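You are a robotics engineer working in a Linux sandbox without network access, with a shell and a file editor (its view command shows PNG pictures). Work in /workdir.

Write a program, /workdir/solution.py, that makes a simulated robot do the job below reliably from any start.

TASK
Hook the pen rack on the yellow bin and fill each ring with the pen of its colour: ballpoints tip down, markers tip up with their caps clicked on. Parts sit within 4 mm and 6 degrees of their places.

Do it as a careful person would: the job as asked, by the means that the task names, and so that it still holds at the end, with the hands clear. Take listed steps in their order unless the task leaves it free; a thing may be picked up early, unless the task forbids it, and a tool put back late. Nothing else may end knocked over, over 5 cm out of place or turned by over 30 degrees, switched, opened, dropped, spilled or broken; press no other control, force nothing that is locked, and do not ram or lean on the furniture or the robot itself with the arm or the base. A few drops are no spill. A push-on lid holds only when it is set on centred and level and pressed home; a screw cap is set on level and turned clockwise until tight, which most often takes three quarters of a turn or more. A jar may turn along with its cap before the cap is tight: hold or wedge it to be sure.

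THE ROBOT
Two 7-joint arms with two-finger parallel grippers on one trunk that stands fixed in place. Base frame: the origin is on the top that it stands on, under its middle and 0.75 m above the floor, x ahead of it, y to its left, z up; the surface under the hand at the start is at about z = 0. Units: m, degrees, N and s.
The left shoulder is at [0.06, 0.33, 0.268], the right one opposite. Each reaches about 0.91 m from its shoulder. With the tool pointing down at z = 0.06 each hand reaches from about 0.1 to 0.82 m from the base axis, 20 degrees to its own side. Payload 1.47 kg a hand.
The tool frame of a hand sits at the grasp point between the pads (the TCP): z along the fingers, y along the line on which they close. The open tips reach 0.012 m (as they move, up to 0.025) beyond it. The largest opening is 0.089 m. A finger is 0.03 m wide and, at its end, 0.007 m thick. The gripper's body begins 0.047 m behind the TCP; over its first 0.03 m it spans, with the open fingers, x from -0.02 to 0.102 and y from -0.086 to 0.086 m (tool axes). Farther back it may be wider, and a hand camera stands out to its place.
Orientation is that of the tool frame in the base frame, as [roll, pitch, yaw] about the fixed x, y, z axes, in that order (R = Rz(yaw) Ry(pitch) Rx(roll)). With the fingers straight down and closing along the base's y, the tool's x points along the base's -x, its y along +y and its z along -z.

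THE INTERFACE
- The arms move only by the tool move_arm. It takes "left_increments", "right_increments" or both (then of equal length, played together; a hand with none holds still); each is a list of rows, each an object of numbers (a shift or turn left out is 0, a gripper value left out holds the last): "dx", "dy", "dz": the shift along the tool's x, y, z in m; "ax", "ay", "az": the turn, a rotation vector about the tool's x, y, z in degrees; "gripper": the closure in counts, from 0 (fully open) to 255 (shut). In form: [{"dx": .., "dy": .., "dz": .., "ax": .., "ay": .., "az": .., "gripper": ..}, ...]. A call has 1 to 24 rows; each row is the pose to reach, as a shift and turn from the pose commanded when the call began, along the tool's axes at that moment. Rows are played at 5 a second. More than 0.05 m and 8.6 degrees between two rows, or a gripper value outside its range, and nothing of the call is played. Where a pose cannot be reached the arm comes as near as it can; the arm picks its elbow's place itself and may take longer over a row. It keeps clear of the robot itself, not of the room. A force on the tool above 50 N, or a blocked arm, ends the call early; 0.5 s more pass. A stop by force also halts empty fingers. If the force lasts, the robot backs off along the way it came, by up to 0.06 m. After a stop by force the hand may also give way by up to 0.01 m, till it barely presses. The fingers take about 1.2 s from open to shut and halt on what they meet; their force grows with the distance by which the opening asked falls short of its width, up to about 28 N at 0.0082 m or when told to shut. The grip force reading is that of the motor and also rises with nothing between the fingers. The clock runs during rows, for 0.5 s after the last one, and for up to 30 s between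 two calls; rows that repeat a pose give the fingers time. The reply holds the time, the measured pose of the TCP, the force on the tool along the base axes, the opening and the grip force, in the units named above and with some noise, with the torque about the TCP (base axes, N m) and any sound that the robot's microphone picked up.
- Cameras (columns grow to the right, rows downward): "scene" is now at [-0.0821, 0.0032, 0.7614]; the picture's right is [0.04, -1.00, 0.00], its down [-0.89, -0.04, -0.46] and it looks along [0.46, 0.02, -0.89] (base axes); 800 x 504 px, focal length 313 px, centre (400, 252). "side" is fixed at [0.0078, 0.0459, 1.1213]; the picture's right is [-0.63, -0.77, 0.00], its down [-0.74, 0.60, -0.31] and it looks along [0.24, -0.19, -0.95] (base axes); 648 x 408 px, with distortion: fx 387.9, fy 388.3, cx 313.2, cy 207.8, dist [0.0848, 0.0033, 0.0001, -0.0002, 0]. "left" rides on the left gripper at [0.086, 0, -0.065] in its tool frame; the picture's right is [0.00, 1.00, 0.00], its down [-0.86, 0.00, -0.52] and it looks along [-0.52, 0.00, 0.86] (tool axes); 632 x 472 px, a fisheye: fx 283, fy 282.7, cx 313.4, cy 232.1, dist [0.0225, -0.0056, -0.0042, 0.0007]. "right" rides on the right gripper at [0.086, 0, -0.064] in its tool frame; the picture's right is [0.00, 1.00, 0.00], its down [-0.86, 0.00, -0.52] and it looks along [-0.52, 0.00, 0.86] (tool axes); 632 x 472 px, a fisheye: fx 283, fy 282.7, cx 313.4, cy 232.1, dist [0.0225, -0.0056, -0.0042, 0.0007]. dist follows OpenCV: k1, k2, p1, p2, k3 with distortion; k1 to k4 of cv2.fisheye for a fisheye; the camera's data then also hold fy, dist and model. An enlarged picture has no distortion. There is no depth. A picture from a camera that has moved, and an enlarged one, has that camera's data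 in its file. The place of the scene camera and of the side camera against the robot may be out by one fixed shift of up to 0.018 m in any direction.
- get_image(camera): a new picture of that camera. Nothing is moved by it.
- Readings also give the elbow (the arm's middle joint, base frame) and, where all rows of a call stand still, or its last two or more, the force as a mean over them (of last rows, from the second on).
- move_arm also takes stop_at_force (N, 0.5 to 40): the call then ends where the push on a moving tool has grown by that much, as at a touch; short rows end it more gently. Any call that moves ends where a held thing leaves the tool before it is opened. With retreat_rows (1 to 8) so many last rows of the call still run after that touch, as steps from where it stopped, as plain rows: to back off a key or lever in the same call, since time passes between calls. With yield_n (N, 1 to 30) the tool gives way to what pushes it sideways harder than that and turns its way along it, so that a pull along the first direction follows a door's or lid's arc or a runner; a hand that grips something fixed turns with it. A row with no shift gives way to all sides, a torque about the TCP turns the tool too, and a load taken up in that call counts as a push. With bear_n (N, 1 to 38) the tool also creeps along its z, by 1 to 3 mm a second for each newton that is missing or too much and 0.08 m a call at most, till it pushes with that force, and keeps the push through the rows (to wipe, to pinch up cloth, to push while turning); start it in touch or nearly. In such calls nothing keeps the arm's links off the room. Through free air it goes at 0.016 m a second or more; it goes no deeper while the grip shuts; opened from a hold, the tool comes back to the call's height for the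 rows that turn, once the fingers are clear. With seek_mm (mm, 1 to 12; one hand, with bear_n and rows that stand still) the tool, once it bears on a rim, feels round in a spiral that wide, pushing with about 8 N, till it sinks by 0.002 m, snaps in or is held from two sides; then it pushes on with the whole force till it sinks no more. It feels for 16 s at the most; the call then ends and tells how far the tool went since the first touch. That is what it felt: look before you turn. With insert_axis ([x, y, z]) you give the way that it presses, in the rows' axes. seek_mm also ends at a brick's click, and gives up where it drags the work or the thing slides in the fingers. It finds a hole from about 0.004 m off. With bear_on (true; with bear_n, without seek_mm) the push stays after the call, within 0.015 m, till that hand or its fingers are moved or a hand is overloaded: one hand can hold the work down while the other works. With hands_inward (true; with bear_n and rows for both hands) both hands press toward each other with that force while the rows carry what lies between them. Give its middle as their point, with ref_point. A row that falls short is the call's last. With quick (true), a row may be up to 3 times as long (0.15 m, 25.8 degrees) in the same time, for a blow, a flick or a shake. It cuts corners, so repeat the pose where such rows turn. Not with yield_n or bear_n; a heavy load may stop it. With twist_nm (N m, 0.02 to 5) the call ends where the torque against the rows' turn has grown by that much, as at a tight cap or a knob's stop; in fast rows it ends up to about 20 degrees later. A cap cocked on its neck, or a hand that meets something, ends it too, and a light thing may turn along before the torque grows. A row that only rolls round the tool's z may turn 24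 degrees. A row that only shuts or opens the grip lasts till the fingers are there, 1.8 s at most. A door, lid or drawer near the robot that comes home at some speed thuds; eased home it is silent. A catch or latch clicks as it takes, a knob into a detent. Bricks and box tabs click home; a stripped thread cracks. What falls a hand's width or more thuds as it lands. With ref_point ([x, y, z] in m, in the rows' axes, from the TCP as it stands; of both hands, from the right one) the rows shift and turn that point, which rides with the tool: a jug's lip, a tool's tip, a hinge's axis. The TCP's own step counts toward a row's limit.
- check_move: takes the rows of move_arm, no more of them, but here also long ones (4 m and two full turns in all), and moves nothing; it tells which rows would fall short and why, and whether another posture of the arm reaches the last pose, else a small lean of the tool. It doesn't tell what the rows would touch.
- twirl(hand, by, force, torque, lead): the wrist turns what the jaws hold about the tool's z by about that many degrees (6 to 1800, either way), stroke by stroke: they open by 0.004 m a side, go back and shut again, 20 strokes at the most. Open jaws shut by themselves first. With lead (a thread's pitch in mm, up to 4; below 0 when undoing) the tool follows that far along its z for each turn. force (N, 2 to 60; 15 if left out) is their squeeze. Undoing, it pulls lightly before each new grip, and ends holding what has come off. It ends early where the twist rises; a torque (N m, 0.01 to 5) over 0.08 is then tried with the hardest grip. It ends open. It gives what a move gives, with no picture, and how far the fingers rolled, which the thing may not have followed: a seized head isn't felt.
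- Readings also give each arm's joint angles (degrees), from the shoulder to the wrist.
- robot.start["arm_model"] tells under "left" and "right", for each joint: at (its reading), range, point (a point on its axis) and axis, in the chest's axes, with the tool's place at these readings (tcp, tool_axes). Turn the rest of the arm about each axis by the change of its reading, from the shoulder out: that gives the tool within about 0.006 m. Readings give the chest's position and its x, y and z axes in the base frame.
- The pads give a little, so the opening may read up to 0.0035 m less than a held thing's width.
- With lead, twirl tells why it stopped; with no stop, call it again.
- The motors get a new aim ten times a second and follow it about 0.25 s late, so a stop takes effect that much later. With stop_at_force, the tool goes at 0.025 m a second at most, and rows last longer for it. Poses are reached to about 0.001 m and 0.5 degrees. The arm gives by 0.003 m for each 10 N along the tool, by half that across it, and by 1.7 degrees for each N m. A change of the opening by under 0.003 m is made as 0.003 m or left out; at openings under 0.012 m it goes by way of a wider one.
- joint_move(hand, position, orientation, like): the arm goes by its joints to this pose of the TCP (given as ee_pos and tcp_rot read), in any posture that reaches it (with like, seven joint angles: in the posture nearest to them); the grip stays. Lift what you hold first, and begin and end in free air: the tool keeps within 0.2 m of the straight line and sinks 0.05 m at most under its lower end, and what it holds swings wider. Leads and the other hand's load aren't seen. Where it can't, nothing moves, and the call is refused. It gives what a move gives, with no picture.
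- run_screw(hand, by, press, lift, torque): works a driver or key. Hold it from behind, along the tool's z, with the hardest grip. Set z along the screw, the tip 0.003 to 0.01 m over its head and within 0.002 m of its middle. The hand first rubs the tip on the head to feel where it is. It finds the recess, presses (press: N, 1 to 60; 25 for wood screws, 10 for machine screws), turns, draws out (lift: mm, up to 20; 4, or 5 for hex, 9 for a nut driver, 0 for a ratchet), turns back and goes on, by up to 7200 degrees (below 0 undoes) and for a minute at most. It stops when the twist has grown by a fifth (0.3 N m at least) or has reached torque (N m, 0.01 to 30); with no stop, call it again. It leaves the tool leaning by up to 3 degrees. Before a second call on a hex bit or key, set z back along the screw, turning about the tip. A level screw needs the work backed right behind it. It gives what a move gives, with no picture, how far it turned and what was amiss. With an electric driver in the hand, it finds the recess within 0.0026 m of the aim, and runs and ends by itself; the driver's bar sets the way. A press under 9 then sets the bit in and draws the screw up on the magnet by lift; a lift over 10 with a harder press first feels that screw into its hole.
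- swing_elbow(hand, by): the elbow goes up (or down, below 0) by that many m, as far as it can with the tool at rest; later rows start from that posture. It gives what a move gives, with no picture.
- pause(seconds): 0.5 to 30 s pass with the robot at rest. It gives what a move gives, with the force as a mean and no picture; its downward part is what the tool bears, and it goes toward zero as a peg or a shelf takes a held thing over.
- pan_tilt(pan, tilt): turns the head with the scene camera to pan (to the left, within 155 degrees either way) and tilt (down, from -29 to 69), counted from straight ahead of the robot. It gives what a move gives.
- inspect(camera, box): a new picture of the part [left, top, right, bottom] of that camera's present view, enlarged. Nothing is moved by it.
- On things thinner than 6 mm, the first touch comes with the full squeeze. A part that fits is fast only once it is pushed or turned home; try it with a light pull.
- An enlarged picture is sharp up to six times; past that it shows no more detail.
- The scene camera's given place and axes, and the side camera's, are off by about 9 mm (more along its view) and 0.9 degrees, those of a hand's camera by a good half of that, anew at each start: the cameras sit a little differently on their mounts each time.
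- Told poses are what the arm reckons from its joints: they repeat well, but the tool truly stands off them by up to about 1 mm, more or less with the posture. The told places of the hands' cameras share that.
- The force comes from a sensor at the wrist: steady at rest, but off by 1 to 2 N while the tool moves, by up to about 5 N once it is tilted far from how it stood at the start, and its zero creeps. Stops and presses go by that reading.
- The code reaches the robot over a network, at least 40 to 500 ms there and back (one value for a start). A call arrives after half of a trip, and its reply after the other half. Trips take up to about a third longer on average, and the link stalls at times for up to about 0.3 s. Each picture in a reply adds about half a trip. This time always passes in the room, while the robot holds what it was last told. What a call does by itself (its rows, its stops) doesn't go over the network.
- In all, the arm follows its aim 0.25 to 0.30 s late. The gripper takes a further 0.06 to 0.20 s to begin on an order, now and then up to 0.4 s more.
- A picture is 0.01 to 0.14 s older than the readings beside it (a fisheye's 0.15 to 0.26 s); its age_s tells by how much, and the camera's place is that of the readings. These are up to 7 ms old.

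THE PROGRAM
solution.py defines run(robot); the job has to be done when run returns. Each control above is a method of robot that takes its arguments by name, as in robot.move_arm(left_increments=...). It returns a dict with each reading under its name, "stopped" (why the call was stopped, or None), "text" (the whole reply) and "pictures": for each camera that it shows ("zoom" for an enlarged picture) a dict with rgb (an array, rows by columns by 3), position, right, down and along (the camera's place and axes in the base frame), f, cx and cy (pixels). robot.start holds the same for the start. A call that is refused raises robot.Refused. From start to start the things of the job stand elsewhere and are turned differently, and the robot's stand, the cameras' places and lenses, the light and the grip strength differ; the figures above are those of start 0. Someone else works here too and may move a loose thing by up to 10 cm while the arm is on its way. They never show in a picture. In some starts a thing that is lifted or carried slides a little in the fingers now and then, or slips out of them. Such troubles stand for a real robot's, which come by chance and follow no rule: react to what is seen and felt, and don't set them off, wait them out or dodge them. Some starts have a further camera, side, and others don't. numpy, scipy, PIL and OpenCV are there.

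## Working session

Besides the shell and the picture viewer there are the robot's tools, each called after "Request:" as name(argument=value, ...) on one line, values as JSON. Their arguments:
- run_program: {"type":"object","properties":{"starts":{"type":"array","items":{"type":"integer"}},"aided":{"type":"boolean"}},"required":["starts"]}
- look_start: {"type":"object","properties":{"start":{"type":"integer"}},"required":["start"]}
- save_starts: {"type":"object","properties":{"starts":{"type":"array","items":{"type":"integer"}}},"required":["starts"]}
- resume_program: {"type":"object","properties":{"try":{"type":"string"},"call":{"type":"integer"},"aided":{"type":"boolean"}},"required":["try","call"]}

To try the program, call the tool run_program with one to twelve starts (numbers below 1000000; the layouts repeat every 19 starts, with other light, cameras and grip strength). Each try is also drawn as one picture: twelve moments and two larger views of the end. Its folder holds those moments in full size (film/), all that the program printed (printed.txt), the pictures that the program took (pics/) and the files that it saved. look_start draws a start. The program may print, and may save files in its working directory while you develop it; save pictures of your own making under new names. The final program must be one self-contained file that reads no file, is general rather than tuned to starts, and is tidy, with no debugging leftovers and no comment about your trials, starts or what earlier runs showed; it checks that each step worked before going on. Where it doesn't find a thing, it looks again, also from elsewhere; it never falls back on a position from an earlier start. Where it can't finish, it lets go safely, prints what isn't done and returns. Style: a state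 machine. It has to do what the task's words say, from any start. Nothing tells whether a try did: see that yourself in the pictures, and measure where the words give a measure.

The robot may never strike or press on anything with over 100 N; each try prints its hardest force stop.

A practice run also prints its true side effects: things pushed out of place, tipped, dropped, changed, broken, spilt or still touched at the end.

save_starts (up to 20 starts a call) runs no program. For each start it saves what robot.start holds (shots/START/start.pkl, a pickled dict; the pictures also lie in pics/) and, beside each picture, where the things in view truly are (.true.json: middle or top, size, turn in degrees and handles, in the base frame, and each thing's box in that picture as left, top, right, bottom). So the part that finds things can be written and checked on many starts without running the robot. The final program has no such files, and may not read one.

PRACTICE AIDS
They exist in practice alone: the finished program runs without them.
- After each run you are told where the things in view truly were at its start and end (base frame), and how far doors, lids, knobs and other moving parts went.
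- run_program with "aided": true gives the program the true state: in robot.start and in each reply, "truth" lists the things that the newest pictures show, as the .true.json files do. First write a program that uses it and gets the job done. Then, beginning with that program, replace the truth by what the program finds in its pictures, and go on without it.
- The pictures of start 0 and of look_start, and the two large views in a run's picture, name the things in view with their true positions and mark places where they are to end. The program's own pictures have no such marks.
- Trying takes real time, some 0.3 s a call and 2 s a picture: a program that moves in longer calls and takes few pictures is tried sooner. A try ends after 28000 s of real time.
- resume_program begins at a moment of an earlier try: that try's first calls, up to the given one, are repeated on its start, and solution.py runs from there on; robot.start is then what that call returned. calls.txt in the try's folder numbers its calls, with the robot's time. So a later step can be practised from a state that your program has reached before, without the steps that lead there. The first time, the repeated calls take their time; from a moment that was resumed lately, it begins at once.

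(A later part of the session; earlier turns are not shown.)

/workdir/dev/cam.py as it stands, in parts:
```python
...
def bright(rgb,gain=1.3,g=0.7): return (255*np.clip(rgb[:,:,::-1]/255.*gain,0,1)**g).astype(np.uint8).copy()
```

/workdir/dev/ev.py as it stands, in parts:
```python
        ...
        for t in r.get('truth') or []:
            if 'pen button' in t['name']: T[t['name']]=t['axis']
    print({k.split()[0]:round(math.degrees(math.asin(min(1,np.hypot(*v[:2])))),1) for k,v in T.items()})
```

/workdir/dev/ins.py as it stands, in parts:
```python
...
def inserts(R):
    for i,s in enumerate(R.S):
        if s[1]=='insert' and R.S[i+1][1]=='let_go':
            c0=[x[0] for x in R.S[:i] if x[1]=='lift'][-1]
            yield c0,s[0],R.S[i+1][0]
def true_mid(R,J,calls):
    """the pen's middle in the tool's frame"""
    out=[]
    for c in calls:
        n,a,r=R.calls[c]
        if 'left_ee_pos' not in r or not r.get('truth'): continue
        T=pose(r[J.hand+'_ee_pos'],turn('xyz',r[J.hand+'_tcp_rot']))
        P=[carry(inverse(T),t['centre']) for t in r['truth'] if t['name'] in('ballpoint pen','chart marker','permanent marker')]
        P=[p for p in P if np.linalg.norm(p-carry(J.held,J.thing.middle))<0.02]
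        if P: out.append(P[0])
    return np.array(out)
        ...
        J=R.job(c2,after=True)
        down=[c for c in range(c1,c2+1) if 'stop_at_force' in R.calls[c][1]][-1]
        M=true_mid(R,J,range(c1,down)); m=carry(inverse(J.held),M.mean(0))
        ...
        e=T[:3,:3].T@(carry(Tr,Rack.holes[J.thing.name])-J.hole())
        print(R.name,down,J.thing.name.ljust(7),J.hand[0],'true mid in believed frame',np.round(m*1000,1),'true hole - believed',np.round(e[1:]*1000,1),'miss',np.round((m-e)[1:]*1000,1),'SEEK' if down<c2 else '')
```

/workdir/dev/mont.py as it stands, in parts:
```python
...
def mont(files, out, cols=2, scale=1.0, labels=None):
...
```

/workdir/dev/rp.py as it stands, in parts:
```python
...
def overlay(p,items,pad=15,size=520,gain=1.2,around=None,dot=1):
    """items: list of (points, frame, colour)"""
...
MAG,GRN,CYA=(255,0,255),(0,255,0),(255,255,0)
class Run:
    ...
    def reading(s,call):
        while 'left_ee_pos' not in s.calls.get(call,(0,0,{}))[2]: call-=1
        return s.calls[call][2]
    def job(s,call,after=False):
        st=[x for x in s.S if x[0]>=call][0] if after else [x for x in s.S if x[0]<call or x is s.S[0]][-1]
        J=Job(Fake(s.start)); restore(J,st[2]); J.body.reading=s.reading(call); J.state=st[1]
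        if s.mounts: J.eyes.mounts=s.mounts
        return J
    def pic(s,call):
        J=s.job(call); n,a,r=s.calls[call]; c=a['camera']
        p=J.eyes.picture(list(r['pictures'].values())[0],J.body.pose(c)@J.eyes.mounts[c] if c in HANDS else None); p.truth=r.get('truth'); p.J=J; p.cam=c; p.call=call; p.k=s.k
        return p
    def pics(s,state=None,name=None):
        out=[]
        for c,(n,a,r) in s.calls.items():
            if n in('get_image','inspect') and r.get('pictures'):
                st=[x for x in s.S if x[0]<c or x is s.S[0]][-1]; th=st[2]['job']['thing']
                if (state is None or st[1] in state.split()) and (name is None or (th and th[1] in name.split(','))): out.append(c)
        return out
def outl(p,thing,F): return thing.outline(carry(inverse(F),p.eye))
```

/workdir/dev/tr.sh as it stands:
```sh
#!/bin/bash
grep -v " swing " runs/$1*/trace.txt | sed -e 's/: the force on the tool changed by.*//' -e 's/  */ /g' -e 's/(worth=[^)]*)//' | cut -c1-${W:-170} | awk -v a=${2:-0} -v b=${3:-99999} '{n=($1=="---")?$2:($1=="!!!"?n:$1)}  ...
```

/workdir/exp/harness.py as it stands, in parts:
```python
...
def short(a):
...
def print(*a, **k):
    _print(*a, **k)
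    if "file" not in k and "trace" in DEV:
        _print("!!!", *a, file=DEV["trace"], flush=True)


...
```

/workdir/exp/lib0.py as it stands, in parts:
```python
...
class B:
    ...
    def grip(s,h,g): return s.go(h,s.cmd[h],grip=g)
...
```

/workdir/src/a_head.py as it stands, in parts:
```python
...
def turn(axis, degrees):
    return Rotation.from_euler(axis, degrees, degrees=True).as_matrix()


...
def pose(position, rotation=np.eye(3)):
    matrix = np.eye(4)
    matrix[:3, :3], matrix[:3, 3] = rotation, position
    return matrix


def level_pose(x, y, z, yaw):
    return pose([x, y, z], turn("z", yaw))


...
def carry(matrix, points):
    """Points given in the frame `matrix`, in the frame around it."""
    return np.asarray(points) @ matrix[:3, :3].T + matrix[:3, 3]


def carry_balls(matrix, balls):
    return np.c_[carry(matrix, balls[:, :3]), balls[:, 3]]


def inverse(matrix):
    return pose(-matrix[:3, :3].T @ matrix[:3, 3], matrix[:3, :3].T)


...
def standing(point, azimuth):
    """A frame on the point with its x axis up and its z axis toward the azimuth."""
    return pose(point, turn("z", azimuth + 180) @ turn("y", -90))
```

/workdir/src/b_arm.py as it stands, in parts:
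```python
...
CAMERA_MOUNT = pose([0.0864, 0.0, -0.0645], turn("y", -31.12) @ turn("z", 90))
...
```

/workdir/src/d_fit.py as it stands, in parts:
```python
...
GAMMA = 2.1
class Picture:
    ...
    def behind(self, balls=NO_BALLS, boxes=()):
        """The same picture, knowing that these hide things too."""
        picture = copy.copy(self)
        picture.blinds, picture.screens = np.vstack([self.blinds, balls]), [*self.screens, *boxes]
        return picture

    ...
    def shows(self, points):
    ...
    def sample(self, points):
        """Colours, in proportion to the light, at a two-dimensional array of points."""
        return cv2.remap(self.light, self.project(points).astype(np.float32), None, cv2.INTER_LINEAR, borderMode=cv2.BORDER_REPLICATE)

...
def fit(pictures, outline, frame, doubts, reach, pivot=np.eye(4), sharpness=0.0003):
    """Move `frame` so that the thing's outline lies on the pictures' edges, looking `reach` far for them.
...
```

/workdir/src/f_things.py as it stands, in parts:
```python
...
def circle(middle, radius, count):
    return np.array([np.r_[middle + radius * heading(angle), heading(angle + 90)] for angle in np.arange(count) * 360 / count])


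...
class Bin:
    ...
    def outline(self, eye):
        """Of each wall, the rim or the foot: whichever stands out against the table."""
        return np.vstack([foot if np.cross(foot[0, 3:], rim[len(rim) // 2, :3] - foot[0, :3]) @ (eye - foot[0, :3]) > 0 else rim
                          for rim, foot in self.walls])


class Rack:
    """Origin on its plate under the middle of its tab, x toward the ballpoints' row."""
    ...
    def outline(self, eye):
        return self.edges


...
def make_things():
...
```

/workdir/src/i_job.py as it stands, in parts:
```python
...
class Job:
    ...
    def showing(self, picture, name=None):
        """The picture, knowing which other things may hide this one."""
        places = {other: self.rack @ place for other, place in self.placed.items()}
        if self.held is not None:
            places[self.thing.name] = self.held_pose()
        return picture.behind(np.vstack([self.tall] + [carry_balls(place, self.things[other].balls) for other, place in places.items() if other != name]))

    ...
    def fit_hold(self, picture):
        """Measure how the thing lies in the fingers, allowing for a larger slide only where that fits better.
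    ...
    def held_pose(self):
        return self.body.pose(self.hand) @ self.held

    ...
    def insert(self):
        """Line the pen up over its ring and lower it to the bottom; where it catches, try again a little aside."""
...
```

```bash
cd /workdir; W=190 dev/tr.sh 032_start8 52 67 | grep -v -e route -e " find "; W=190 dev/tr.sh 032_start8 164 248 | grep -v -e route -e " find "
```

```text
 52 bin <[385.5 317.3 0. ] rv[ 0. 0. -89.7] yaw-89.7> 0.9320
 52 check <[-0.5 -1.7 -1.1] rv[ 0.2 -0. 0.9] yaw0.9> 0.9375
--- 52 t=90 real=133 choose rack left
--- 52 t=90 real=133 approach black left
 52 sighting <[206.1 565.2 8.8] rv[ 0. 0. -60.] yaw-60.0> 0.7026 (np.float64(13.258838620608278), 'left', 'relay')
--- 53 t=93 real=137 examine black left
 57 rest <[214.7 569.3 8.8] rv[ 0. 0. -64.4] yaw-64.4> 0.5899 <[278.9 440.6 8.8] rv[ 0. 0. 117.8] yaw117.8> 0.5337
 57 match [0.9398]
--- 57 t=97 real=144 approach black left
 57 sighting <[546.8 431.3 8.8] rv[ 0. 0. -84.] yaw-84.0> 0.6785 (np.float64(1.236396713756701), 'left', 0)
--- 59 t=104 real=151 examine black left
 61 look at [0.55 0.35 0. ]
--- 64 t=108 real=161 approach black left
 64 sighting <[563.7 413.8 8.8] rv[ 0. 0. 172.] yaw172.0> 0.6383 (np.float64(12.744014027932842), 'left', 'relay')
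--- 65 t=112 real=165 examine black left
--- 67 t=114 real=168 approach black left
 67 sighting <[465.2 392.6 8.8] rv[ 0. 0. -84.] yaw-84.0> 0.6289 []
--- 67 t=114 real=169 put_off black left
--- 67 t=114 real=169 choose black left
--- 67 t=114 real=169 approach teal left
 67 sighting <[161.5 695.8 8.8] rv[ -0. -0. -112.] yaw-112.0> 0.6577 (np.float64(1.361734922850383), 'left', 0)
 164 rack <[381.9 370.8 114. ] rv[ 0. 0. -89.] yaw-89.0> 0.8186 0.9371
 164 check <[ 0.4 -0.1 -0.6] rv[-0. -0.5 0.2] yaw0.2> 0.9528
--- 164 t=246 real=365 choose purple left
 164 look at [0.5 0.4 0. ]
--- 168 t=251 real=374 approach black left
 168 sighting <[465.2 392.6 8.8] rv[ 0. 0. -84.] yaw-84.0> 0.6289 []
--- 168 t=251 real=374 nudge black left
 171 rack <[382.7 369.2 114. ] rv[ 0. 0. -89.4] yaw-89.4> 0.8193 0.9968
 179 rack <[343.4 369.3 114. ] rv[ 0. 0. -89.8] yaw-89.8> 0.7912 1.0000
--- 179 t=272 real=403 approach black left
 179 sighting <[465.2 392.6 8.8] rv[ 0. 0. -84.] yaw-84.0> 0.6289 (np.float64(12.278987802656777), 'left', 'rake')
--- 180 t=275 real=407 examine black left
--- 182 t=276 real=411 approach black left
 182 sighting <[253.2 493.3 8.8] rv[ 0. 0. 124.] yaw124.0> 0.6233 (np.float64(1.2967847236340315), 'left', 12)
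--- 185 t=282 real=420 examine black left
 189 rest <[244.2 495.2 8.8] rv[ 0. 0. 117.1] yaw117.1> 0.4494 <[187.8 605.1 8.8] rv[ 0. 0. -62.8] yaw-62.8> 0.4045
 189 match [0.7212]
 189 look at [0.25 0.5 0. ]
--- 192 t=290 real=433 approach black left
 192 sighting <[207. 564.3 8.8] rv[ 0. 0. -60.] yaw-60.0> 0.9742 (np.float64(13.487658022643338), 'left', 'relay')
--- 193 t=293 real=437 examine black left
 197 rest <[208.2 567.5 8.8] rv[ 0. 0. -63.6] yaw-63.6> 0.8090 <[274.1 434.2 8.8] rv[ 0. 0. 116.3] yaw116.3> 0.6292
 197 match [0.8987]
 197 grip (kind=relay opening=0.0310 cost=0.6000) <[76.9 0. 19.4] rv[ 0. 168. -0.] yaw180.0>
--- 197 t=296 real=444 grasp black left
 200 stopped stopped in row 6 (left hand)
 200 touch 0.0006
--- 202 t=305 real=455 lift black left
--- 203 t=307 real=459 bring black left
 203 deliveries []
--- 203 t=307 real=459 set_down black left
 204 set down <[157.7 698. 9.4] rv[ -0. -0. -112.4] yaw-112.4> 1.6043
 206 stopped stopped in row 16 (left hand)
--- 209 t=322 real=490 approach black left
 209 sighting <[157.7 698. 9.4] rv[ -0. -0. -112.4] yaw-112.4> 1.0000 (np.float64(1.1932597743430642), 'left', 0)
--- 210 t=327 real=497 examine black left
 214 rest <[156.3 696.7 8.8] rv[ -0. -0. -112.3] yaw-112.3> 0.9213 <[101.3 562.8 8.8] rv[ 0. 0. 67.6] yaw67.6> 0.7022
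 214 match [1.0000]
 214 grip (kind=0 opening=0.0310 cost=0.0000) <[81. 0. 16.8] rv[180. 0. 0.] yaw0.0>
--- 214 t=331 real=507 grasp black left
 217 stopped stopped in row 6 (left hand)
 217 touch 0.0006
--- 219 t=340 real=515 lift black left
--- 220 t=342 real=518 bring black left
 220 deliveries [(cost=1.3869 hand=left choice=-239.8332) (cost=1.5513 hand=left choice=-269.8332) (cost=2.1451 hand=left choice=-224.8332)]
--- 223 t=350 real=534 insert black left
 225 rack <[342.4 371. 114. ] rv[ 0. 0. -89.7] yaw-89.7> 0.7083 0.9938
 225 hold <[-1.7 -0.1 1.5] rv[-0. 0.3 -0. ] yaw-0.0> [0.8421 0.8366 0.8442]
 230 rack <[342. 371.2 114. ] rv[ 0. 0. -89.6] yaw-89.6> 0.7662 0.6667
 233 stopped stopped in row 4 (left hand)
 233 depth [0. 0.] [ 0.0002 -0.0004 0.0011]
 236 stopped stopped in row 4 (left hand)
 236 depth [0.0013 0. ] [ 0.0005 -0.0017 0.0009]
 239 stopped stopped in row 3 (left hand)
 239 depth [-0.0013 0. ] [0.0004 0.0006 0.0006]
 242 stopped stopped in row 18 (left hand)
 242 depth [ 0. -0.0013] [ 0.0002 -0.0005 0.043 ]
--- 242 t=371 real=578 let_go black left
--- 246 t=376 real=586 check black left
 248 rack <[342.1 370.3 114. ] rv[ 0. 0. -89.6] yaw-89.6> 0.7530 0.7249
 248 check <[-0.5 -0.8 -0.2] rv[ 0. -0.2 0.4] yaw0.4> 0.9828
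--- 248 t=377 real=589 choose black left
--- 248 t=377 real=589 approach orange cap left
 248 sighting <[305.3 154.1 0. ] rv[ 90.7 -52.4 90.7] yaw120.0> 1.0581 (np.float64(1.1810560477002845), 'left', 0)
```

```bash
cd /workdir; timeout 300 python3 -W ignore - <<'EOF'
import sys; sys.path.insert(0,'dev')
from rp import *
ims=[]
for name,c,F in (('032_start8',57,level_pose(.2147,.5693,.0088,-64.4)),('032_start8',197,level_pose(.2082,.5675,.0088,-63.6)),('032_start9',437,level_pose(.251,-.0266,.0052,-79.3)),('032_start9',491,level_pose(.5529,-.1866,.0052,89.8))):
    R=Run(name); p=R.pic(c); J=p.J
    ims.append(overlay(J.showing(p),[(outl(p,J.thing,F),F,MAG)],size=560,around=False))
mont(ims,'dev/m.png',2)
EOF
```

```text
(no output)
```

View /workdir/dev/m.png

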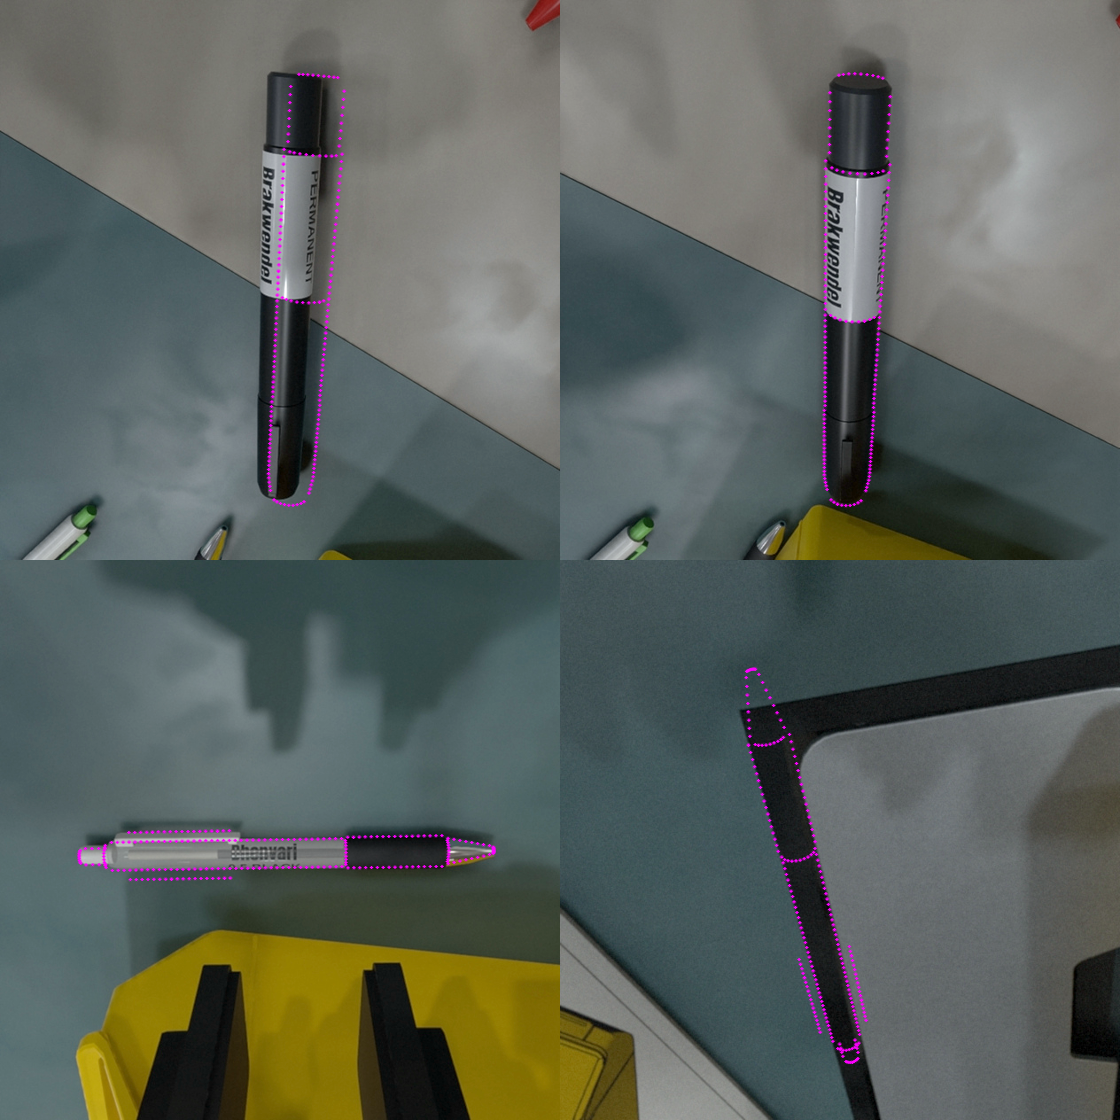

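```bash
cd /workdir; sed -i "s/if 'stop_at_force' in R.calls\[c\]\[1\]\]\[-1\]/if 'stop_at_force' in R.calls[c][1]][0]/; s/'SEEK' if down<c2/'CAUGHT' if down<c2/" dev/ins.py; timeout 300 python3 -W ignore dev/ins.py 032_start8 032_start9 | sed -e 's/true mid in believed frame//' -e 's/true hole - believed/hole/' -e 's/  */ /g'; W=150 dev/tr.sh 032_start8 307 511 | grep -e hold -e depth -e " rack" -e insert -e "check <"
```

```text
032_start8 93 teal l [69. -0.9 -0.1] hole [0.8 0.6] miss [-1.7 -0.6] 
032_start8 125 orange l [68.3 -0. -0.2] hole [0.4 0.4] miss [-0.4 -0.6] 
032_start8 158 purple l [67.9 0.1 -0.3] hole [0.3 0.9] miss [-0.2 -1.2] 
032_start8 233 black l [68.8 -0.2 0.5] hole [1.2 1.7] miss [-1.3 -1.2] CAUGHT
032_start8 333 red l [62.2 -1.2 -1.7] hole [ 0.3 -0.2] miss [-1.6 -1.5] CAUGHT
032_start8 373 blue l [63.5 -1.2 -0.2] hole [1.3 0.6] miss [-2.5 -0.8] CAUGHT
032_start8 434 white r [60.6 -0.8 -0.6] hole [1.7 0.8] miss [-2.5 -1.4] 
032_start8 496 clear r [64.6 -0.2 1.1] hole [0.8 0.7] miss [-1. 0.4] CAUGHT
032_start9 79 black r [69.8 -0.2 1.2] hole [-0.7 -0.1] miss [0.4 1.3] 
032_start9 142 teal l [68.3 0.1 0.4] hole [0.2 1.3] miss [-0.1 -1. ] 
032_start9 176 orange l [68.1 0.2 0.3] hole [0.1 0.7] miss [ 0.1 -0.4] 
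032_start9 213 purple l [68. 0.3 0.1] hole [0.4 1. ] miss [-0.1 -0.8] 
032_start9 311 red r [63.9 -1.5 -0.2] hole [-0.4 0. ] miss [-1.1 -0.2] 
032_start9 347 white r [63.8 -1.5 -0.3] hole [-0.4 0.4] miss [-1.1 -0.6] 
032_start9 414 blue r [64. -1.5 -0.7] hole [-0.1 -0.5] miss [-1.4 -0.2] 
032_start9 576 clear r [64.5 -1.3 -0.1] hole [-0.6 -0.2] miss [-0.7 0. ] 
 307 rack <[344.4 371.7 114. ] rv[ 0. 0. -89.5] yaw-89.5> 0.9420 1.0000
 307 check <[-0.4 -0.4 0.2] rv[ 0. -0. 0.1] yaw0.1> 1.0000
--- 323 t=483 real=800 insert red left
 325 rack <[342.8 374. 114. ] rv[ 0. 0. -89.9] yaw-89.9> 0.8340 0.9881
 325 hold <[-0.9 -0. -0.4] rv[0.1 0.7 0.1] yaw0.1> [0.6882 0.6828 0.6505]
 330 rack <[342.3 372.7 114. ] rv[ 0. 0. -89.7] yaw-89.7> 0.7579 0.8839
 333 depth [0. 0.] [ 0. -0.0001 0.0141]
 336 depth [0.0013 0. ] [-0.0014 0.0017 0.0388]
 343 rack <[342.9 373.5 114. ] rv[ 0. 0. -89.9] yaw-89.9> 0.8877 0.9699
 343 check <[ 1.2 -0.3 -2.3] rv[-0. -5.5 0.2] yaw0.2> 0.7048
--- 363 t=535 real=890 insert blue left
 365 rack <[343.3 373.5 114. ] rv[ 0. 0. -89.7] yaw-89.7> 0.7185 0.7857
 365 hold <[-0.5 -0.1 -0.1] rv[0.1 0.4 0.1] yaw0.1> [0.7143 0.7128 0.7059]
 370 rack <[343.1 373. 114. ] rv[ 0. 0. -89.7] yaw-89.7> 0.7667 0.9664
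 373 depth [0. 0.] [-0.0004 -0.0001 0.0157]
 376 depth [0.0013 0. ] [-0.0004 0.0012 0.0406]
 383 rack <[343.5 373.3 114. ] rv[ 0. 0. -89.8] yaw-89.8> 0.8439 0.9295
 383 check <[ 3.8 -1. 0. ] rv[ 0. -0.1 1.6] yaw1.6> 0.6726
--- 424 t=627 real=1049 insert white right
 426 rack <[343.2 374.6 114. ] rv[ 0. 0. -89.9] yaw-89.9> 0.6264 0.8571
 426 hold <[ 0.8 0.1 -0.9] rv[-0. 0.9 -0.3] yaw-0.3> [0.8333 0.7989 0.8161]
 431 rack <[343.4 373.7 114. ] rv[ 0. 0. -89.9] yaw-89.9> 0.6818 0.6667
 434 depth [0. 0.] [-0.0006 -0.0004 0.0371]
 441 rack <[343.5 375.5 114. ] rv[ 0. 0. -89.9] yaw-89.9> 0.7792 0.9185
 441 check <[ 1.7 1. -1.2] rv[-0. -4.8 -1.6] yaw-1.6> 0.6849
 454 rack <[343.5 370.7 114. ] rv[ 0. 0. -89.8] yaw-89.8> 0.7949 1.0000
 462 rack <[419. 371.8 114. ] rv[ -0. -0. -90.1] yaw-90.1> 0.7696 1.0000
--- 486 t=732 real=1213 insert clear right
 488 rack <[419.4 376. 114. ] rv[ -0. -0. -90.3] yaw-90.3> 0.7459 0.8944
 488 hold <[-0.9 0.3 2.7] rv[-0.2 -1.6 -0.5] yaw-0.5> [0.6349 0.6190 0.5979]
 493 rack <[419. 375.6 114. ] rv[ -0. -0. -90.5] yaw-90.5> 0.7414 0.9178
 496 depth [0. 0.] [0.0004 0.0004 0.0177]
 499 depth [0.0013 0. ] [0.0002 0.0012 0.0414]
 506 rack <[419. 375.2 114. ] rv[ -0. -0. -90.9] yaw-90.9> 0.8380 0.8541
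 506 check <[ 0.1 1.1 -0.7] rv[ 0. -0.5 -1.7] yaw-1.7> 0.5390
!!! The rack is on the bin and all pens are in it.
```

```bash
cd /workdir; timeout 300 python3 -W ignore - <<'EOF'
import sys; sys.path.insert(0,'dev')
from rp import *
ims=[]; R=Run('032_start8')
for c in (230,370):
    p=R.pic(c); J=R.job(c,after=True); J.body.reading=R.reading(c); q=J.showing(p,'rack').behind(carry_balls(J.rack,Rack.tab))
    ims.append(overlay(q,[(J.things['rack'].edges,J.rack,GRN)],size=640,around=False,gain=1.6)); 
    o=overlay(p,[(outl(p,J.thing,J.held_pose()),J.held_pose(),MAG)],size=640,around=False,gain=1.6); m=(o[...,1]<60)&(o[...,0]>200)&(o[...,2]>200); ims[-1][m]=o[m]
    print(short(inverse(CAMERA_MOUNT)@J.eyes.mounts['left']))
mont(ims,'dev/m.png',2)
EOF
```

```text
<[ 6.8 -4.2 13. ] rv[-0.1  0.3  0.3] yaw0.3>
<[ 6.8 -4.2 13. ] rv[-0.1  0.3  0.3] yaw0.3>
```

View /workdir/dev/m.png

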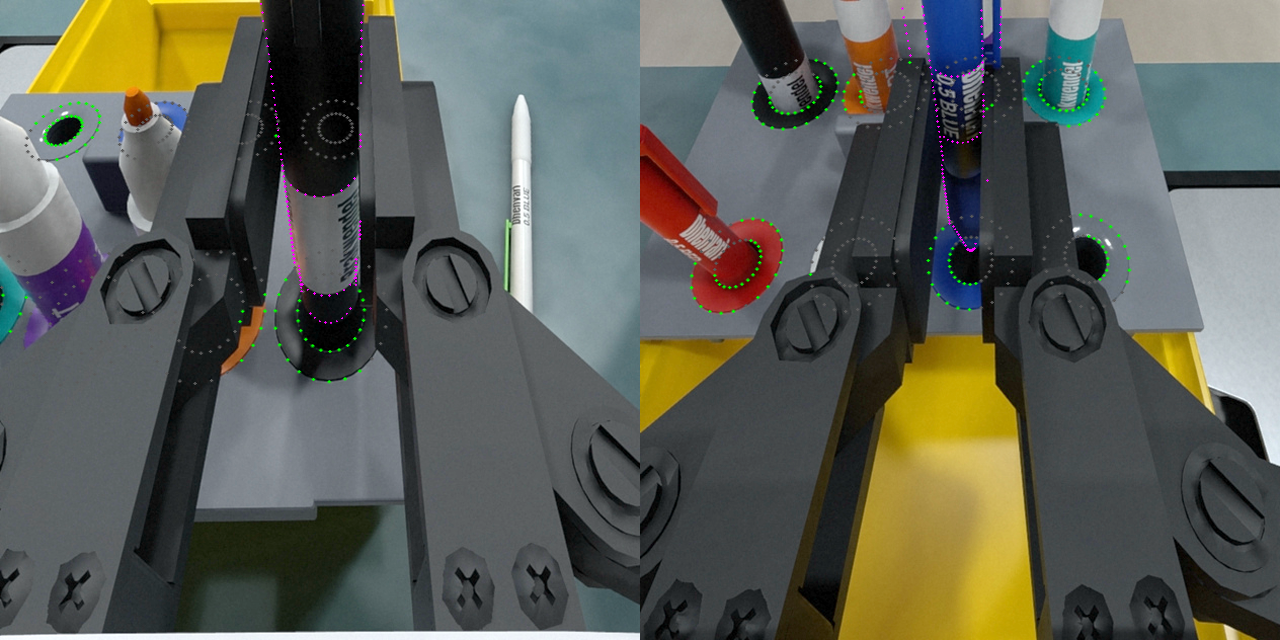

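```bash
cd /workdir; cat > dev/slide.py <<'EOF'
import sys; sys.path.insert(0,'dev')
from ins import *
for name in sys.argv[1:]:
    R=Run(name)
    for c0,c1,c2 in inserts(R):
        J=R.job(c0,after=True); line=f"{J.thing.name} lift {c0} insert {c1} let_go {c2}:"; last=None
        for c in range(c0,c2+2):
            n,a,r=R.calls[c]
            M=true_mid(R,J,[c])
            if not len(M): continue
            T=pose(r[J.hand+'_ee_pos'],turn('xyz',r[J.hand+'_tcp_rot'])); m=(carry(inverse(J.held),M[0])-J.thing.middle)*1000
            ax=[t['axis'] for t in r['truth'] if t['name']==J.thing.name+' pen button']
            ax=np.degrees((T@J.held)[:3,:3].T@ax[0])[1:] if ax else np.zeros(2)
            if last is None or np.abs(m-last[0]).max()>1.4 or (ax.any() and np.abs(ax-last[1]).max()>0.9): line+=f" {c}:{np.round(m,1)}{np.round(ax,1) if ax.any() else ''}"; last=m,ax
        print(line.replace('  ',' ').replace('  ',' '))
EOF
timeout 300 python3 -W ignore dev/slide.py 032_start8
```

```text
teal lift 79 insert 83 let_go 93: 79:[-4. -0. -0.]
orange lift 111 insert 115 let_go 125: 111:[-1.2 0.2 -0.8]
purple lift 143 insert 148 let_go 158: 143:[-1. 0.3 -0.5] 153:[-2.5 0.2 -0.6]
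black lift 219 insert 223 let_go 242: 219:[-4.4 0.5 -0.3] 221:[-5.8 0.5 -0.5]
red lift 318 insert 323 let_go 336: 318:[-7. -1.7 -0.2][ 0.3 -0. ] 327:[-8.6 -0.9 -1.3][-0.1 1.2]
blue lift 358 insert 363 let_go 376: 358:[-6.9 -1.1 0.1][ 0. -0.]
white lift 420 insert 424 let_go 434: 420:[-6.1 -1.7 -1.4][-0.1 -0. ] 427:[-7.7 -0.6 -0.1][0.4 0.9]
clear lift 483 insert 486 let_go 499: 483:[-5. -1.3 -1.6][-0.5 -0. ] 485:[-6.9 -2.4 -1.8][-0.3 0.2] 486:[-6.3 -0.4 -1.4][-0.1 0.1]
```

```bash
cd /workdir; cat > dev/lean.py <<'EOF'
import sys; sys.path.insert(0,'dev')
from ins import *
for name in sys.argv[1:]:
    R=Run(name)
    for c0,c1,c2 in inserts(R):
        J=R.job(c2,after=True)
        if J.thing.sort!='ballpoint': continue
        line=f"{J.thing.name} az {J.azimuth:.0f} let_go {c2}:"; last=None; F=standing((0,0,0),J.azimuth)[:3,:3]
        for c in range(c2-4,max(R.calls)+1):
            n,a,r=R.calls[c]
            ax=[t for t in r.get('truth') or [] if t['name']==J.thing.name+' pen button']
            if not ax: continue
            v=np.degrees(F.T@ax[0]['axis'])[1:]; v=-v if ax[0]['axis'][2]<0 else v
            if last is None or np.abs(v-last).max()>0.6: line+=f" {c}:{np.round(v,1)}"+(f"F{np.round(F.T@r[J.hand+'_contact_force'],1)}" if c<=c2+1 and 'left_ee_pos' in r else ''); last=v
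        print(line.replace('  ',' ').replace('  ',' '))
EOF
timeout 300 python3 -W ignore dev/lean.py 032_start8 032_start9; python3 - <<'EOF'
import sys; sys.path.insert(0,'dev')
from rp import *
R=Run('032_start8')
for c in list(range(332,341))+list(range(433,440)):
    n,a,r=R.calls[c]; h='left' if c<400 else 'right'
    print(c,n,len(a.get(h+'_increments',[])),r.get(h+'_ee_pos'),r.get(h+'_contact_force'),r.get(h+'_gripper_width'))
EOF
```

```text
red az -59 let_go 336: 332:[-0.1 -1.3]F[ 2.8 0.1 -0.5] 338:[ 0. -3.3] 339:[-0.3 6.2] 340:[-0.1 5.4]
blue az -90 let_go 376: 372:[-0. 0.]F[ 3.1 0.3 -0.6] 378:[ 1.1 -2.9] 499:[ 1.7 -4. ]
white az -75 let_go 434: 430:[-0.6 -2.2]F[-0.6 -0.1 0. ] 437:[-1.6 5.2]
clear az -90 let_go 499: 495:[-0.6 1.1]F[-0.8 -0.7 -0.1] 501:[-1.7 1.7]
red az -59 let_go 311: 307:[-0. 0.]F[-0.1 2. 0.6]
white az -74 let_go 347: 343:[-0. 0.]F[-0.6 1.5 0.8]
blue az -89 let_go 414: 410:[0. 0.6]F[-0.8 1.3 0.4] 416:[ 1.7 -0. ] 417:[1.2 2.9]
clear az -59 let_go 576: 572:[0.3 0.5]F[-0.1 1.7 0.6] 578:[-1.6 -0.4] 579:[-2.5 1.5]
332 move_arm 2 [0.3007, 0.3241, 0.1903] [-0.3, 0.4, 2.8] 0.0103
333 move_arm 18 [0.3008, 0.324, 0.1714] [-0.3, 0.4, 3.7] 0.0103
334 move_arm 1 [0.3009, 0.3241, 0.1752] [-0.4, 0.3, 2.8] 0.0103
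335 move_arm 2 [0.3021, 0.3219, 0.1753] [-0.6, 0.5, 2.8] 0.0103
336 move_arm 13 [0.3022, 0.3221, 0.1467] [-0.3, 0.7, 4.4] 0.0103
337 move_arm 1 [0.3021, 0.322, 0.1467] [-0.2, 0.7, 4.2] 0.0103
338 move_arm 2 [0.3021, 0.3221, 0.1466] [-0.6, 0.6, 3.1] 0.0151
339 move_arm 3 [0.3084, 0.3099, 0.1489] [-0.6, 0.7, 2.9] 0.0151
340 move_arm 3 [0.3146, 0.2991, 0.1633] [-0.4, 0.7, 2.7] 0.0151
433 move_arm 2 [0.3322, 0.323, 0.1903] [0.3, 0.0, -0.7] 0.0103
434 move_arm 18 [0.3321, 0.3235, 0.1473] [0.3, 0.2, 0.0] 0.0103
435 move_arm 1 [0.332, 0.3235, 0.1473] [0.4, 0.0, -0.1] 0.0103
436 move_arm 2 [0.332, 0.3234, 0.1471] [0.4, 0.1, -0.6] 0.0156
437 move_arm 3 [0.3363, 0.3093, 0.1501] [0.2, -0.1, -0.9] 0.0156
438 move_arm 3 [0.3385, 0.2979, 0.1636] [0.1, 0.1, -0.8] 0.0156
439 move_arm 3 [0.3604, 0.2167, 0.2071] [0.3, 0.0, -1.0] 0.0156
```

```bash
cd /workdir; cat > dev/ring.py <<'EOF'
import sys; sys.path.insert(0,'dev')
from ins import *
ims=[]
for name in sys.argv[1:]:
    R=Run(name)
    for c0,c1,c2 in inserts(R):
        c=[c for c in range(c1,c2) if R.calls[c][0]=='inspect'][-1]
        p=R.pic(c); J=R.job(c,after=True); J.body.reading=R.reading(c); q=J.showing(p,'rack').behind(carry_balls(J.rack,Rack.tab)); h=Rack.holes[J.thing.name]
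        E=np.vstack([circle(h,r,60) for r in ((0.0096,0.016) if h[0]<0 else (0.0065,0.0128))])
        F,f=fit([q],lambda eye:E,J.rack,(0.001,0.001,0,0,0,0),0.002,sharpness=0.0002)
        d=standing((0,0,0),J.azimuth)[:3,:3].T@(F-J.rack)[:3,3]
        caught=len([c for c in range(c1,c2+1) if 'stop_at_force' in R.calls[c][1]])>1 or 'seek_mm' in R.calls[c2][1]
        print(R.name[1:3]+R.name[9:],c,J.thing.name,q.shows(carry(F,E[:,:3])).sum(),np.round(d[1:]*1000,1),round(f,2),'CAUGHT'*caught,end=' | ')
        ims.append(overlay(q,[(E[::2],J.rack,GRN),(E[1::2],F,MAG)],size=260,pad=10,gain=1.6))
    print()
mont(ims[:16],'dev/m.png',4)
EOF
timeout 400 python3 -W ignore dev/ring.py 032_start8 032_start9 027_start8 030_start4
```

```text
328 90 teal 68 [ 0.  -0.2] 0.96  | 328 122 orange 54 [-0.1 -0.1] 0.98  | 328 155 purple 61 [0.2 0.1] 0.94  | 328 230 black 68 [ 0.1 -0. ] 0.54 CAUGHT | 328 330 red 56 [-0.1  0. ] 0.84 CAUGHT | 328 370 blue 52 [-0.   0.1] 0.87 CAUGHT | 328 431 white 51 [0.1 0.1] 0.98  | 328 493 clear 49 [-0.2 -0. ] 0.86 CAUGHT | 
329 76 black 69 [-0.4 -0.2] 0.4  | 329 139 teal 87 [0.1 0.1] 0.99  | 329 173 orange 72 [0.1 0. ] 0.93  | 329 210 purple 69 [ 0.1 -0. ] 0.86  | 329 308 red 69 [-0.2 -0. ] 0.96  | 329 344 white 49 [-0.1  0.1] 0.92  | 329 411 blue 56 [0.2 0. ] 0.96  | 329 573 clear 54 [0.1 0. ] 0.85  | 
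278 83 black 68 [0. 0.] 0.53 CAUGHT | 278 122 teal 68 [ 0.1 -0. ] 0.97  | 278 154 orange 69 [0.1 0.1] 0.96  | 278 184 purple 53 [0.1 0. ] 0.98 CAUGHT | 278 267 red 50 [-0.1  0. ] 0.92 CAUGHT | 278 370 blue 51 [0.  0.1] 0.84  | 278 421 clear 40 [0.2 0. ] 1.0 CAUGHT | 
304 62 black 77 [ 0.1 -0. ] 0.42 CAUGHT | 304 108 teal 69 [0.4 0.2] 0.91  | 304 138 orange 82 [ 0.2 -0. ] 0.96  | 304 231 purple 65 [0.1 0.2] 0.89  | 304 368 red 71 [-0.  0.] 0.94  | 304 399 white 57 [-0.2 -0.1] 0.91  | 304 430 blue 54 [-0.  -0.1] 0.85 CAUGHT | 304 461 clear 70 [ 0. -0.] 0.93  | 
```

View /workdir/dev/m.png

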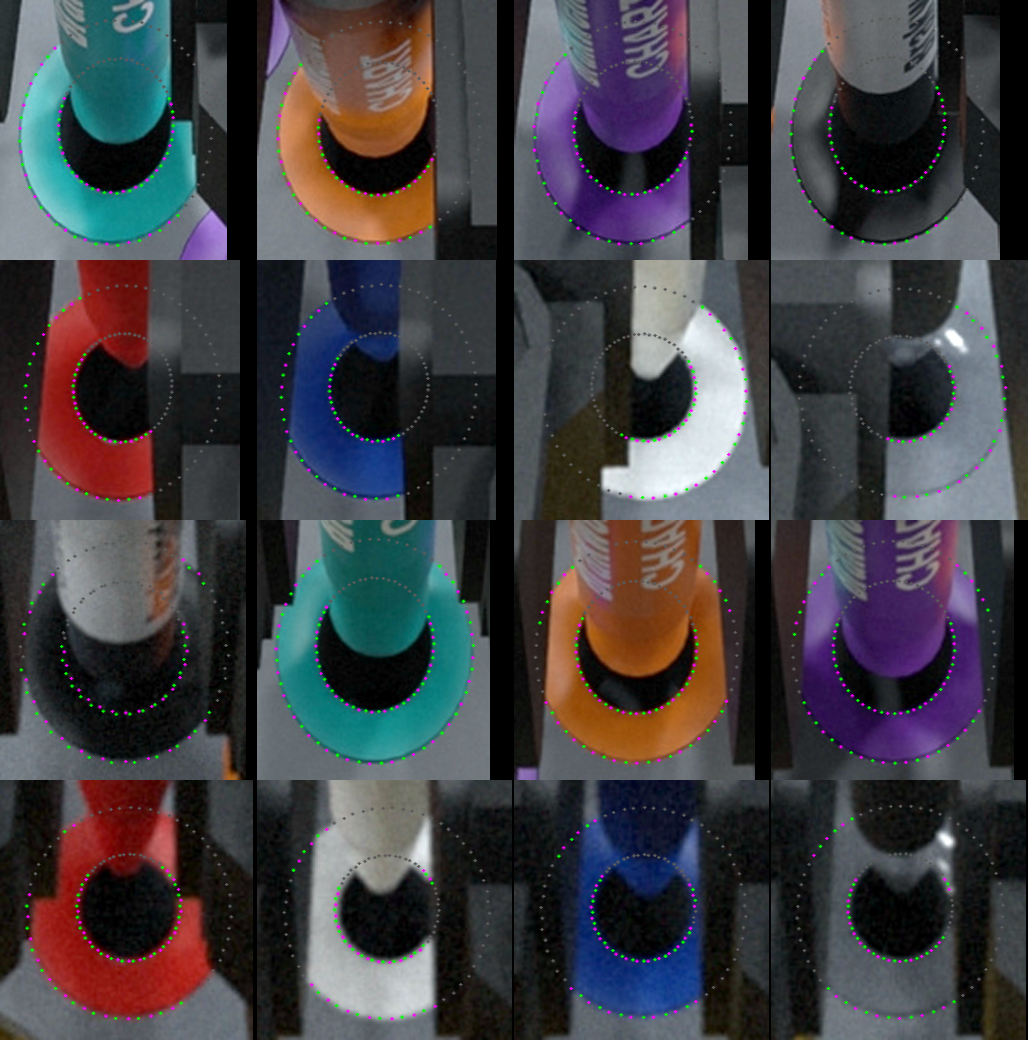

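```bash
cd /workdir; timeout 300 python3 -W ignore - <<'EOF'
import sys; sys.path.insert(0,'dev')
from ins import *
ims=[]
R=Run('032_start8')
print({(t['name'],tuple(t['size'])) for t in R.calls[30][2]['truth']+R.calls[57][2]['truth']+R.calls[70][2]['truth']+R.calls[102][2]['truth'] if 'marker' in t['name']})
for name in ('032_start8','032_start9'):
    R=Run(name)
    for c0,c1,c2 in inserts(R):
        J=R.job(c2,after=True); print(J.thing.name,R.reading(c1)[J.hand+'_gripper_width'],end='; ')
R=Run('032_start8')
for c,n in ((214,'black'),(R.pics('examine','teal')[-1],'teal')):
    p=R.pic(c); J=R.job(c,after=True); F=J.rest
    x=np.arange(-0.006,0.15,0.00013); y=np.arange(-0.014,0.014,0.00013); X=np.stack(np.broadcast_arrays(x[None],y[:,None],0.),-1)
    im=bright(255*p.sample(carry(F,X))**(1/GAMMA),1.5,0.7).copy()
    for a,r in J.thing.profile:
        for s in (-1,1): cv2.circle(im,(int((a+0.006)/0.00013),int((s*r+0.014)/0.00013)),2,MAG,-1)
    ims.append(im)
mont(ims,'dev/m.png',1)
EOF
```

```text
{('marker cap', (0.018, 0.021, 0.042)), ('marker cap', (0.018, 0.018, 0.042)), ('chart marker', (0.017, 0.017, 0.136)), ('permanent marker', (0.017, 0.017, 0.136))}
teal 0.0168; orange 0.0168; purple 0.0168; black 0.0168; red 0.0103; blue 0.0103; white 0.0103; clear 0.0103; black 0.0168; teal 0.0168; orange 0.0168; purple 0.0168; red 0.0104; white 0.0104; blue 0.0104; clear 0.0104; 
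```

View /workdir/dev/m.png

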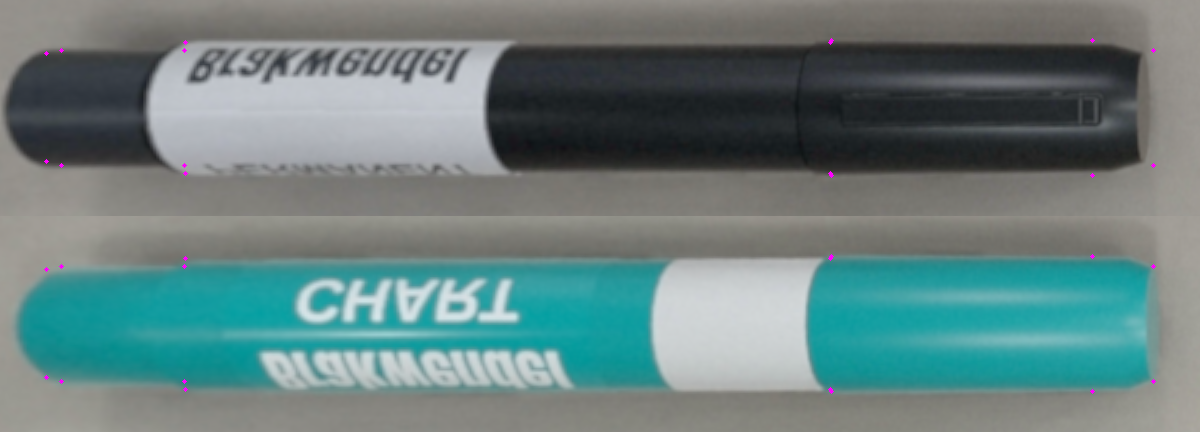

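```bash
cd /workdir; timeout 300 python3 -W ignore - <<'EOF'
import sys; sys.path.insert(0,'dev')
from ins import *
ims=[]
for name,n in (('032_start8','black'),('032_start9','black'),('032_start9','teal')):
    R=Run(name); c=R.pics('insert',n)[0]; p=R.pic(c); J=p.J; F0=J.held_pose(); J.fit_hold(p); F=J.held_pose()
    o=overlay(J.showing(p,n),[(outl(p,J.thing,F0),F0,GRN),(outl(p,J.thing,F),F,MAG)],size=1000,pad=25,gain=2.0,dot=1.2); ims.append(o)
mont(ims,'dev/m.png',3)
EOF
```

```text
(no output)
```

View /workdir/dev/m.png

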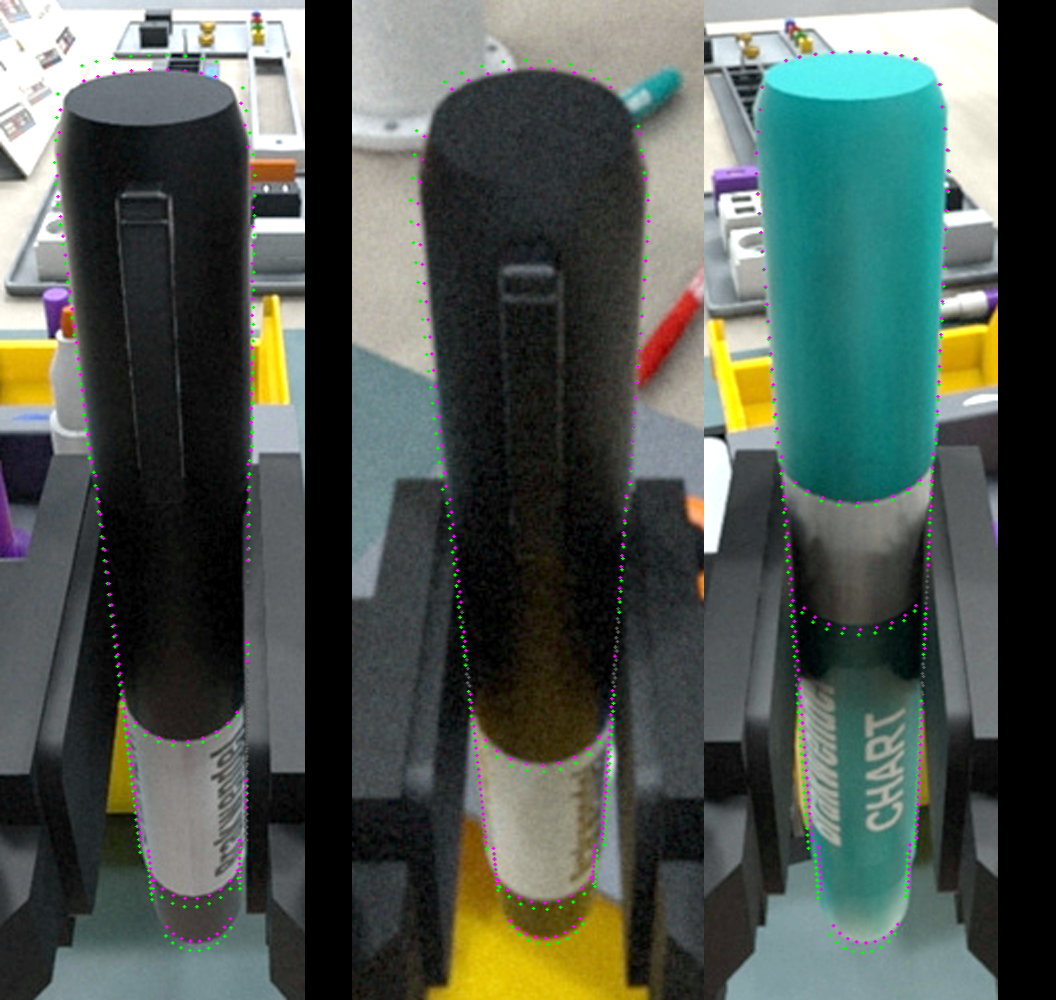

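```bash
cd /workdir; cat > dev/marks.py <<'EOF'
import sys; sys.path.insert(0,'dev')
from rp import *
from collections import defaultdict
D=defaultdict(list)
for name in sys.argv[1:]:
    R=Run(name)
    for i,s in enumerate(R.S):
        if s[1]!='grasp': continue
        c=s[0]; p=R.pic(c); J=R.job(c,after=True); th=J.thing
        if th.sort in('rack','cap') or J.grip.kind in('rake',): continue
        F=J.rest; eye=carry(inverse(F),p.eye); O=th.outline(eye); n=len(th.marks); row=[]
        for k in range(n):
            E=O[len(O)-9*(n-k):len(O)-9*(n-k-1)]; E=np.vstack([E,E])
            G,f=fit([p],lambda e:E,F,(0.0015,0,0,0,0,0),0.002,sharpness=0.0002); row.append((inverse(F)@G)[0,3]*1000 if f>0.6 else np.nan)
        # radii
        sides=th.sides; m=len(sides)
        for a,b in ((0.002,0.016),(0.02,0.048),(0.052,0.1),(0.104,0.128)):
            w=[]
            for sd in (0,1):
                E=O[sd*m:(sd+1)*m]; E=E[(E[:,0]>a)&(E[:,0]<b)&(np.hypot(E[:,1],E[:,2])<(0.006 if th.sort=='ballpoint' else 1))]; E=np.vstack([E,E])
                G,f=fit([p],lambda e:E,F,(0,0.0006,0,0,0,0),0.001,sharpness=0.00015); w.append((inverse(F)@G)[1,3]*1000*np.sign(E[0,1]) if f>0.6 else np.nan)
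            row.append(np.mean(w))
        D[th.name].append(row)
for k,v in D.items():
    v=np.array(v); th=make_things()[k]; print(k,len(v),'marks',th.marks*1000,'median',np.round(np.nanmedian(v[:,:-4],0),1),'sd',np.round(np.nanstd(v[:,:-4],0),1),'radii',np.round(np.nanmedian(v[:,-4:],0),2))
EOF
timeout 550 python3 -W ignore dev/marks.py 032_start8 032_start9 027_start8 027_start7 030_start4 030_start9 028_start3
```

```text
teal 8 marks [  0.  82. 102. 144.] median [ 1.8  0.5 -0.5 -0.7] sd [0.5 0.1 0.1 0.7] radii [-0.05 -0.25 -0.08 -0.06]
orange 6 marks [  0.  82. 128. 102. 136.] median [ 2.2  0.9  0.5 -0.3 -0.3] sd [0.9 0.9 1.  0.9 1.4] radii [ 0.12 -0.1  -0.04 -0.09]
purple 6 marks [  0.  82. 128. 102. 136.] median [ 2.2  0.5  0.2 -0.6 -0.2] sd [1.5 1.3 1.3 1.3 1.8] radii [ 0.28 -0.25 -0.08 -0.09]
black 7 marks [  0.  19.  62. 144.] median [ 0.1  0.6 -0.6 -1.3] sd [0.1 0.2 0.2 0.2] radii [ 0.07 -0.5  -0.26 -0.22]
red 15 marks [  0.  66.  88. 139. 130.] median [ 0.3 -1.  -0.3  0.  -0.7] sd [0.3 1.9 1.7 0.1 0.1] radii [0.65 0.78 0.35 0.71]
blue 9 marks [  0.  66.  88. 139. 130.] median [-0.2  1.4 -2.3  0.2 -0.5] sd [0.2 0.1 0.2 0.3 0.2] radii [0.68 0.32 0.02 0.17]
white 14 marks [  0. 130. 139.] median [ 0.4  0.  -0.2] sd [0.4 0.2 0.6] radii [0.55 0.12 0.19 0.13]
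clear 6 marks [  0.  16.  50. 139. 130.] median [-0.5  0.   0.4 -0.6 -0.4] sd [0.3 0.2 0.1 0.7 0.1] radii [-0.23  0.33  0.16  0.12]
```

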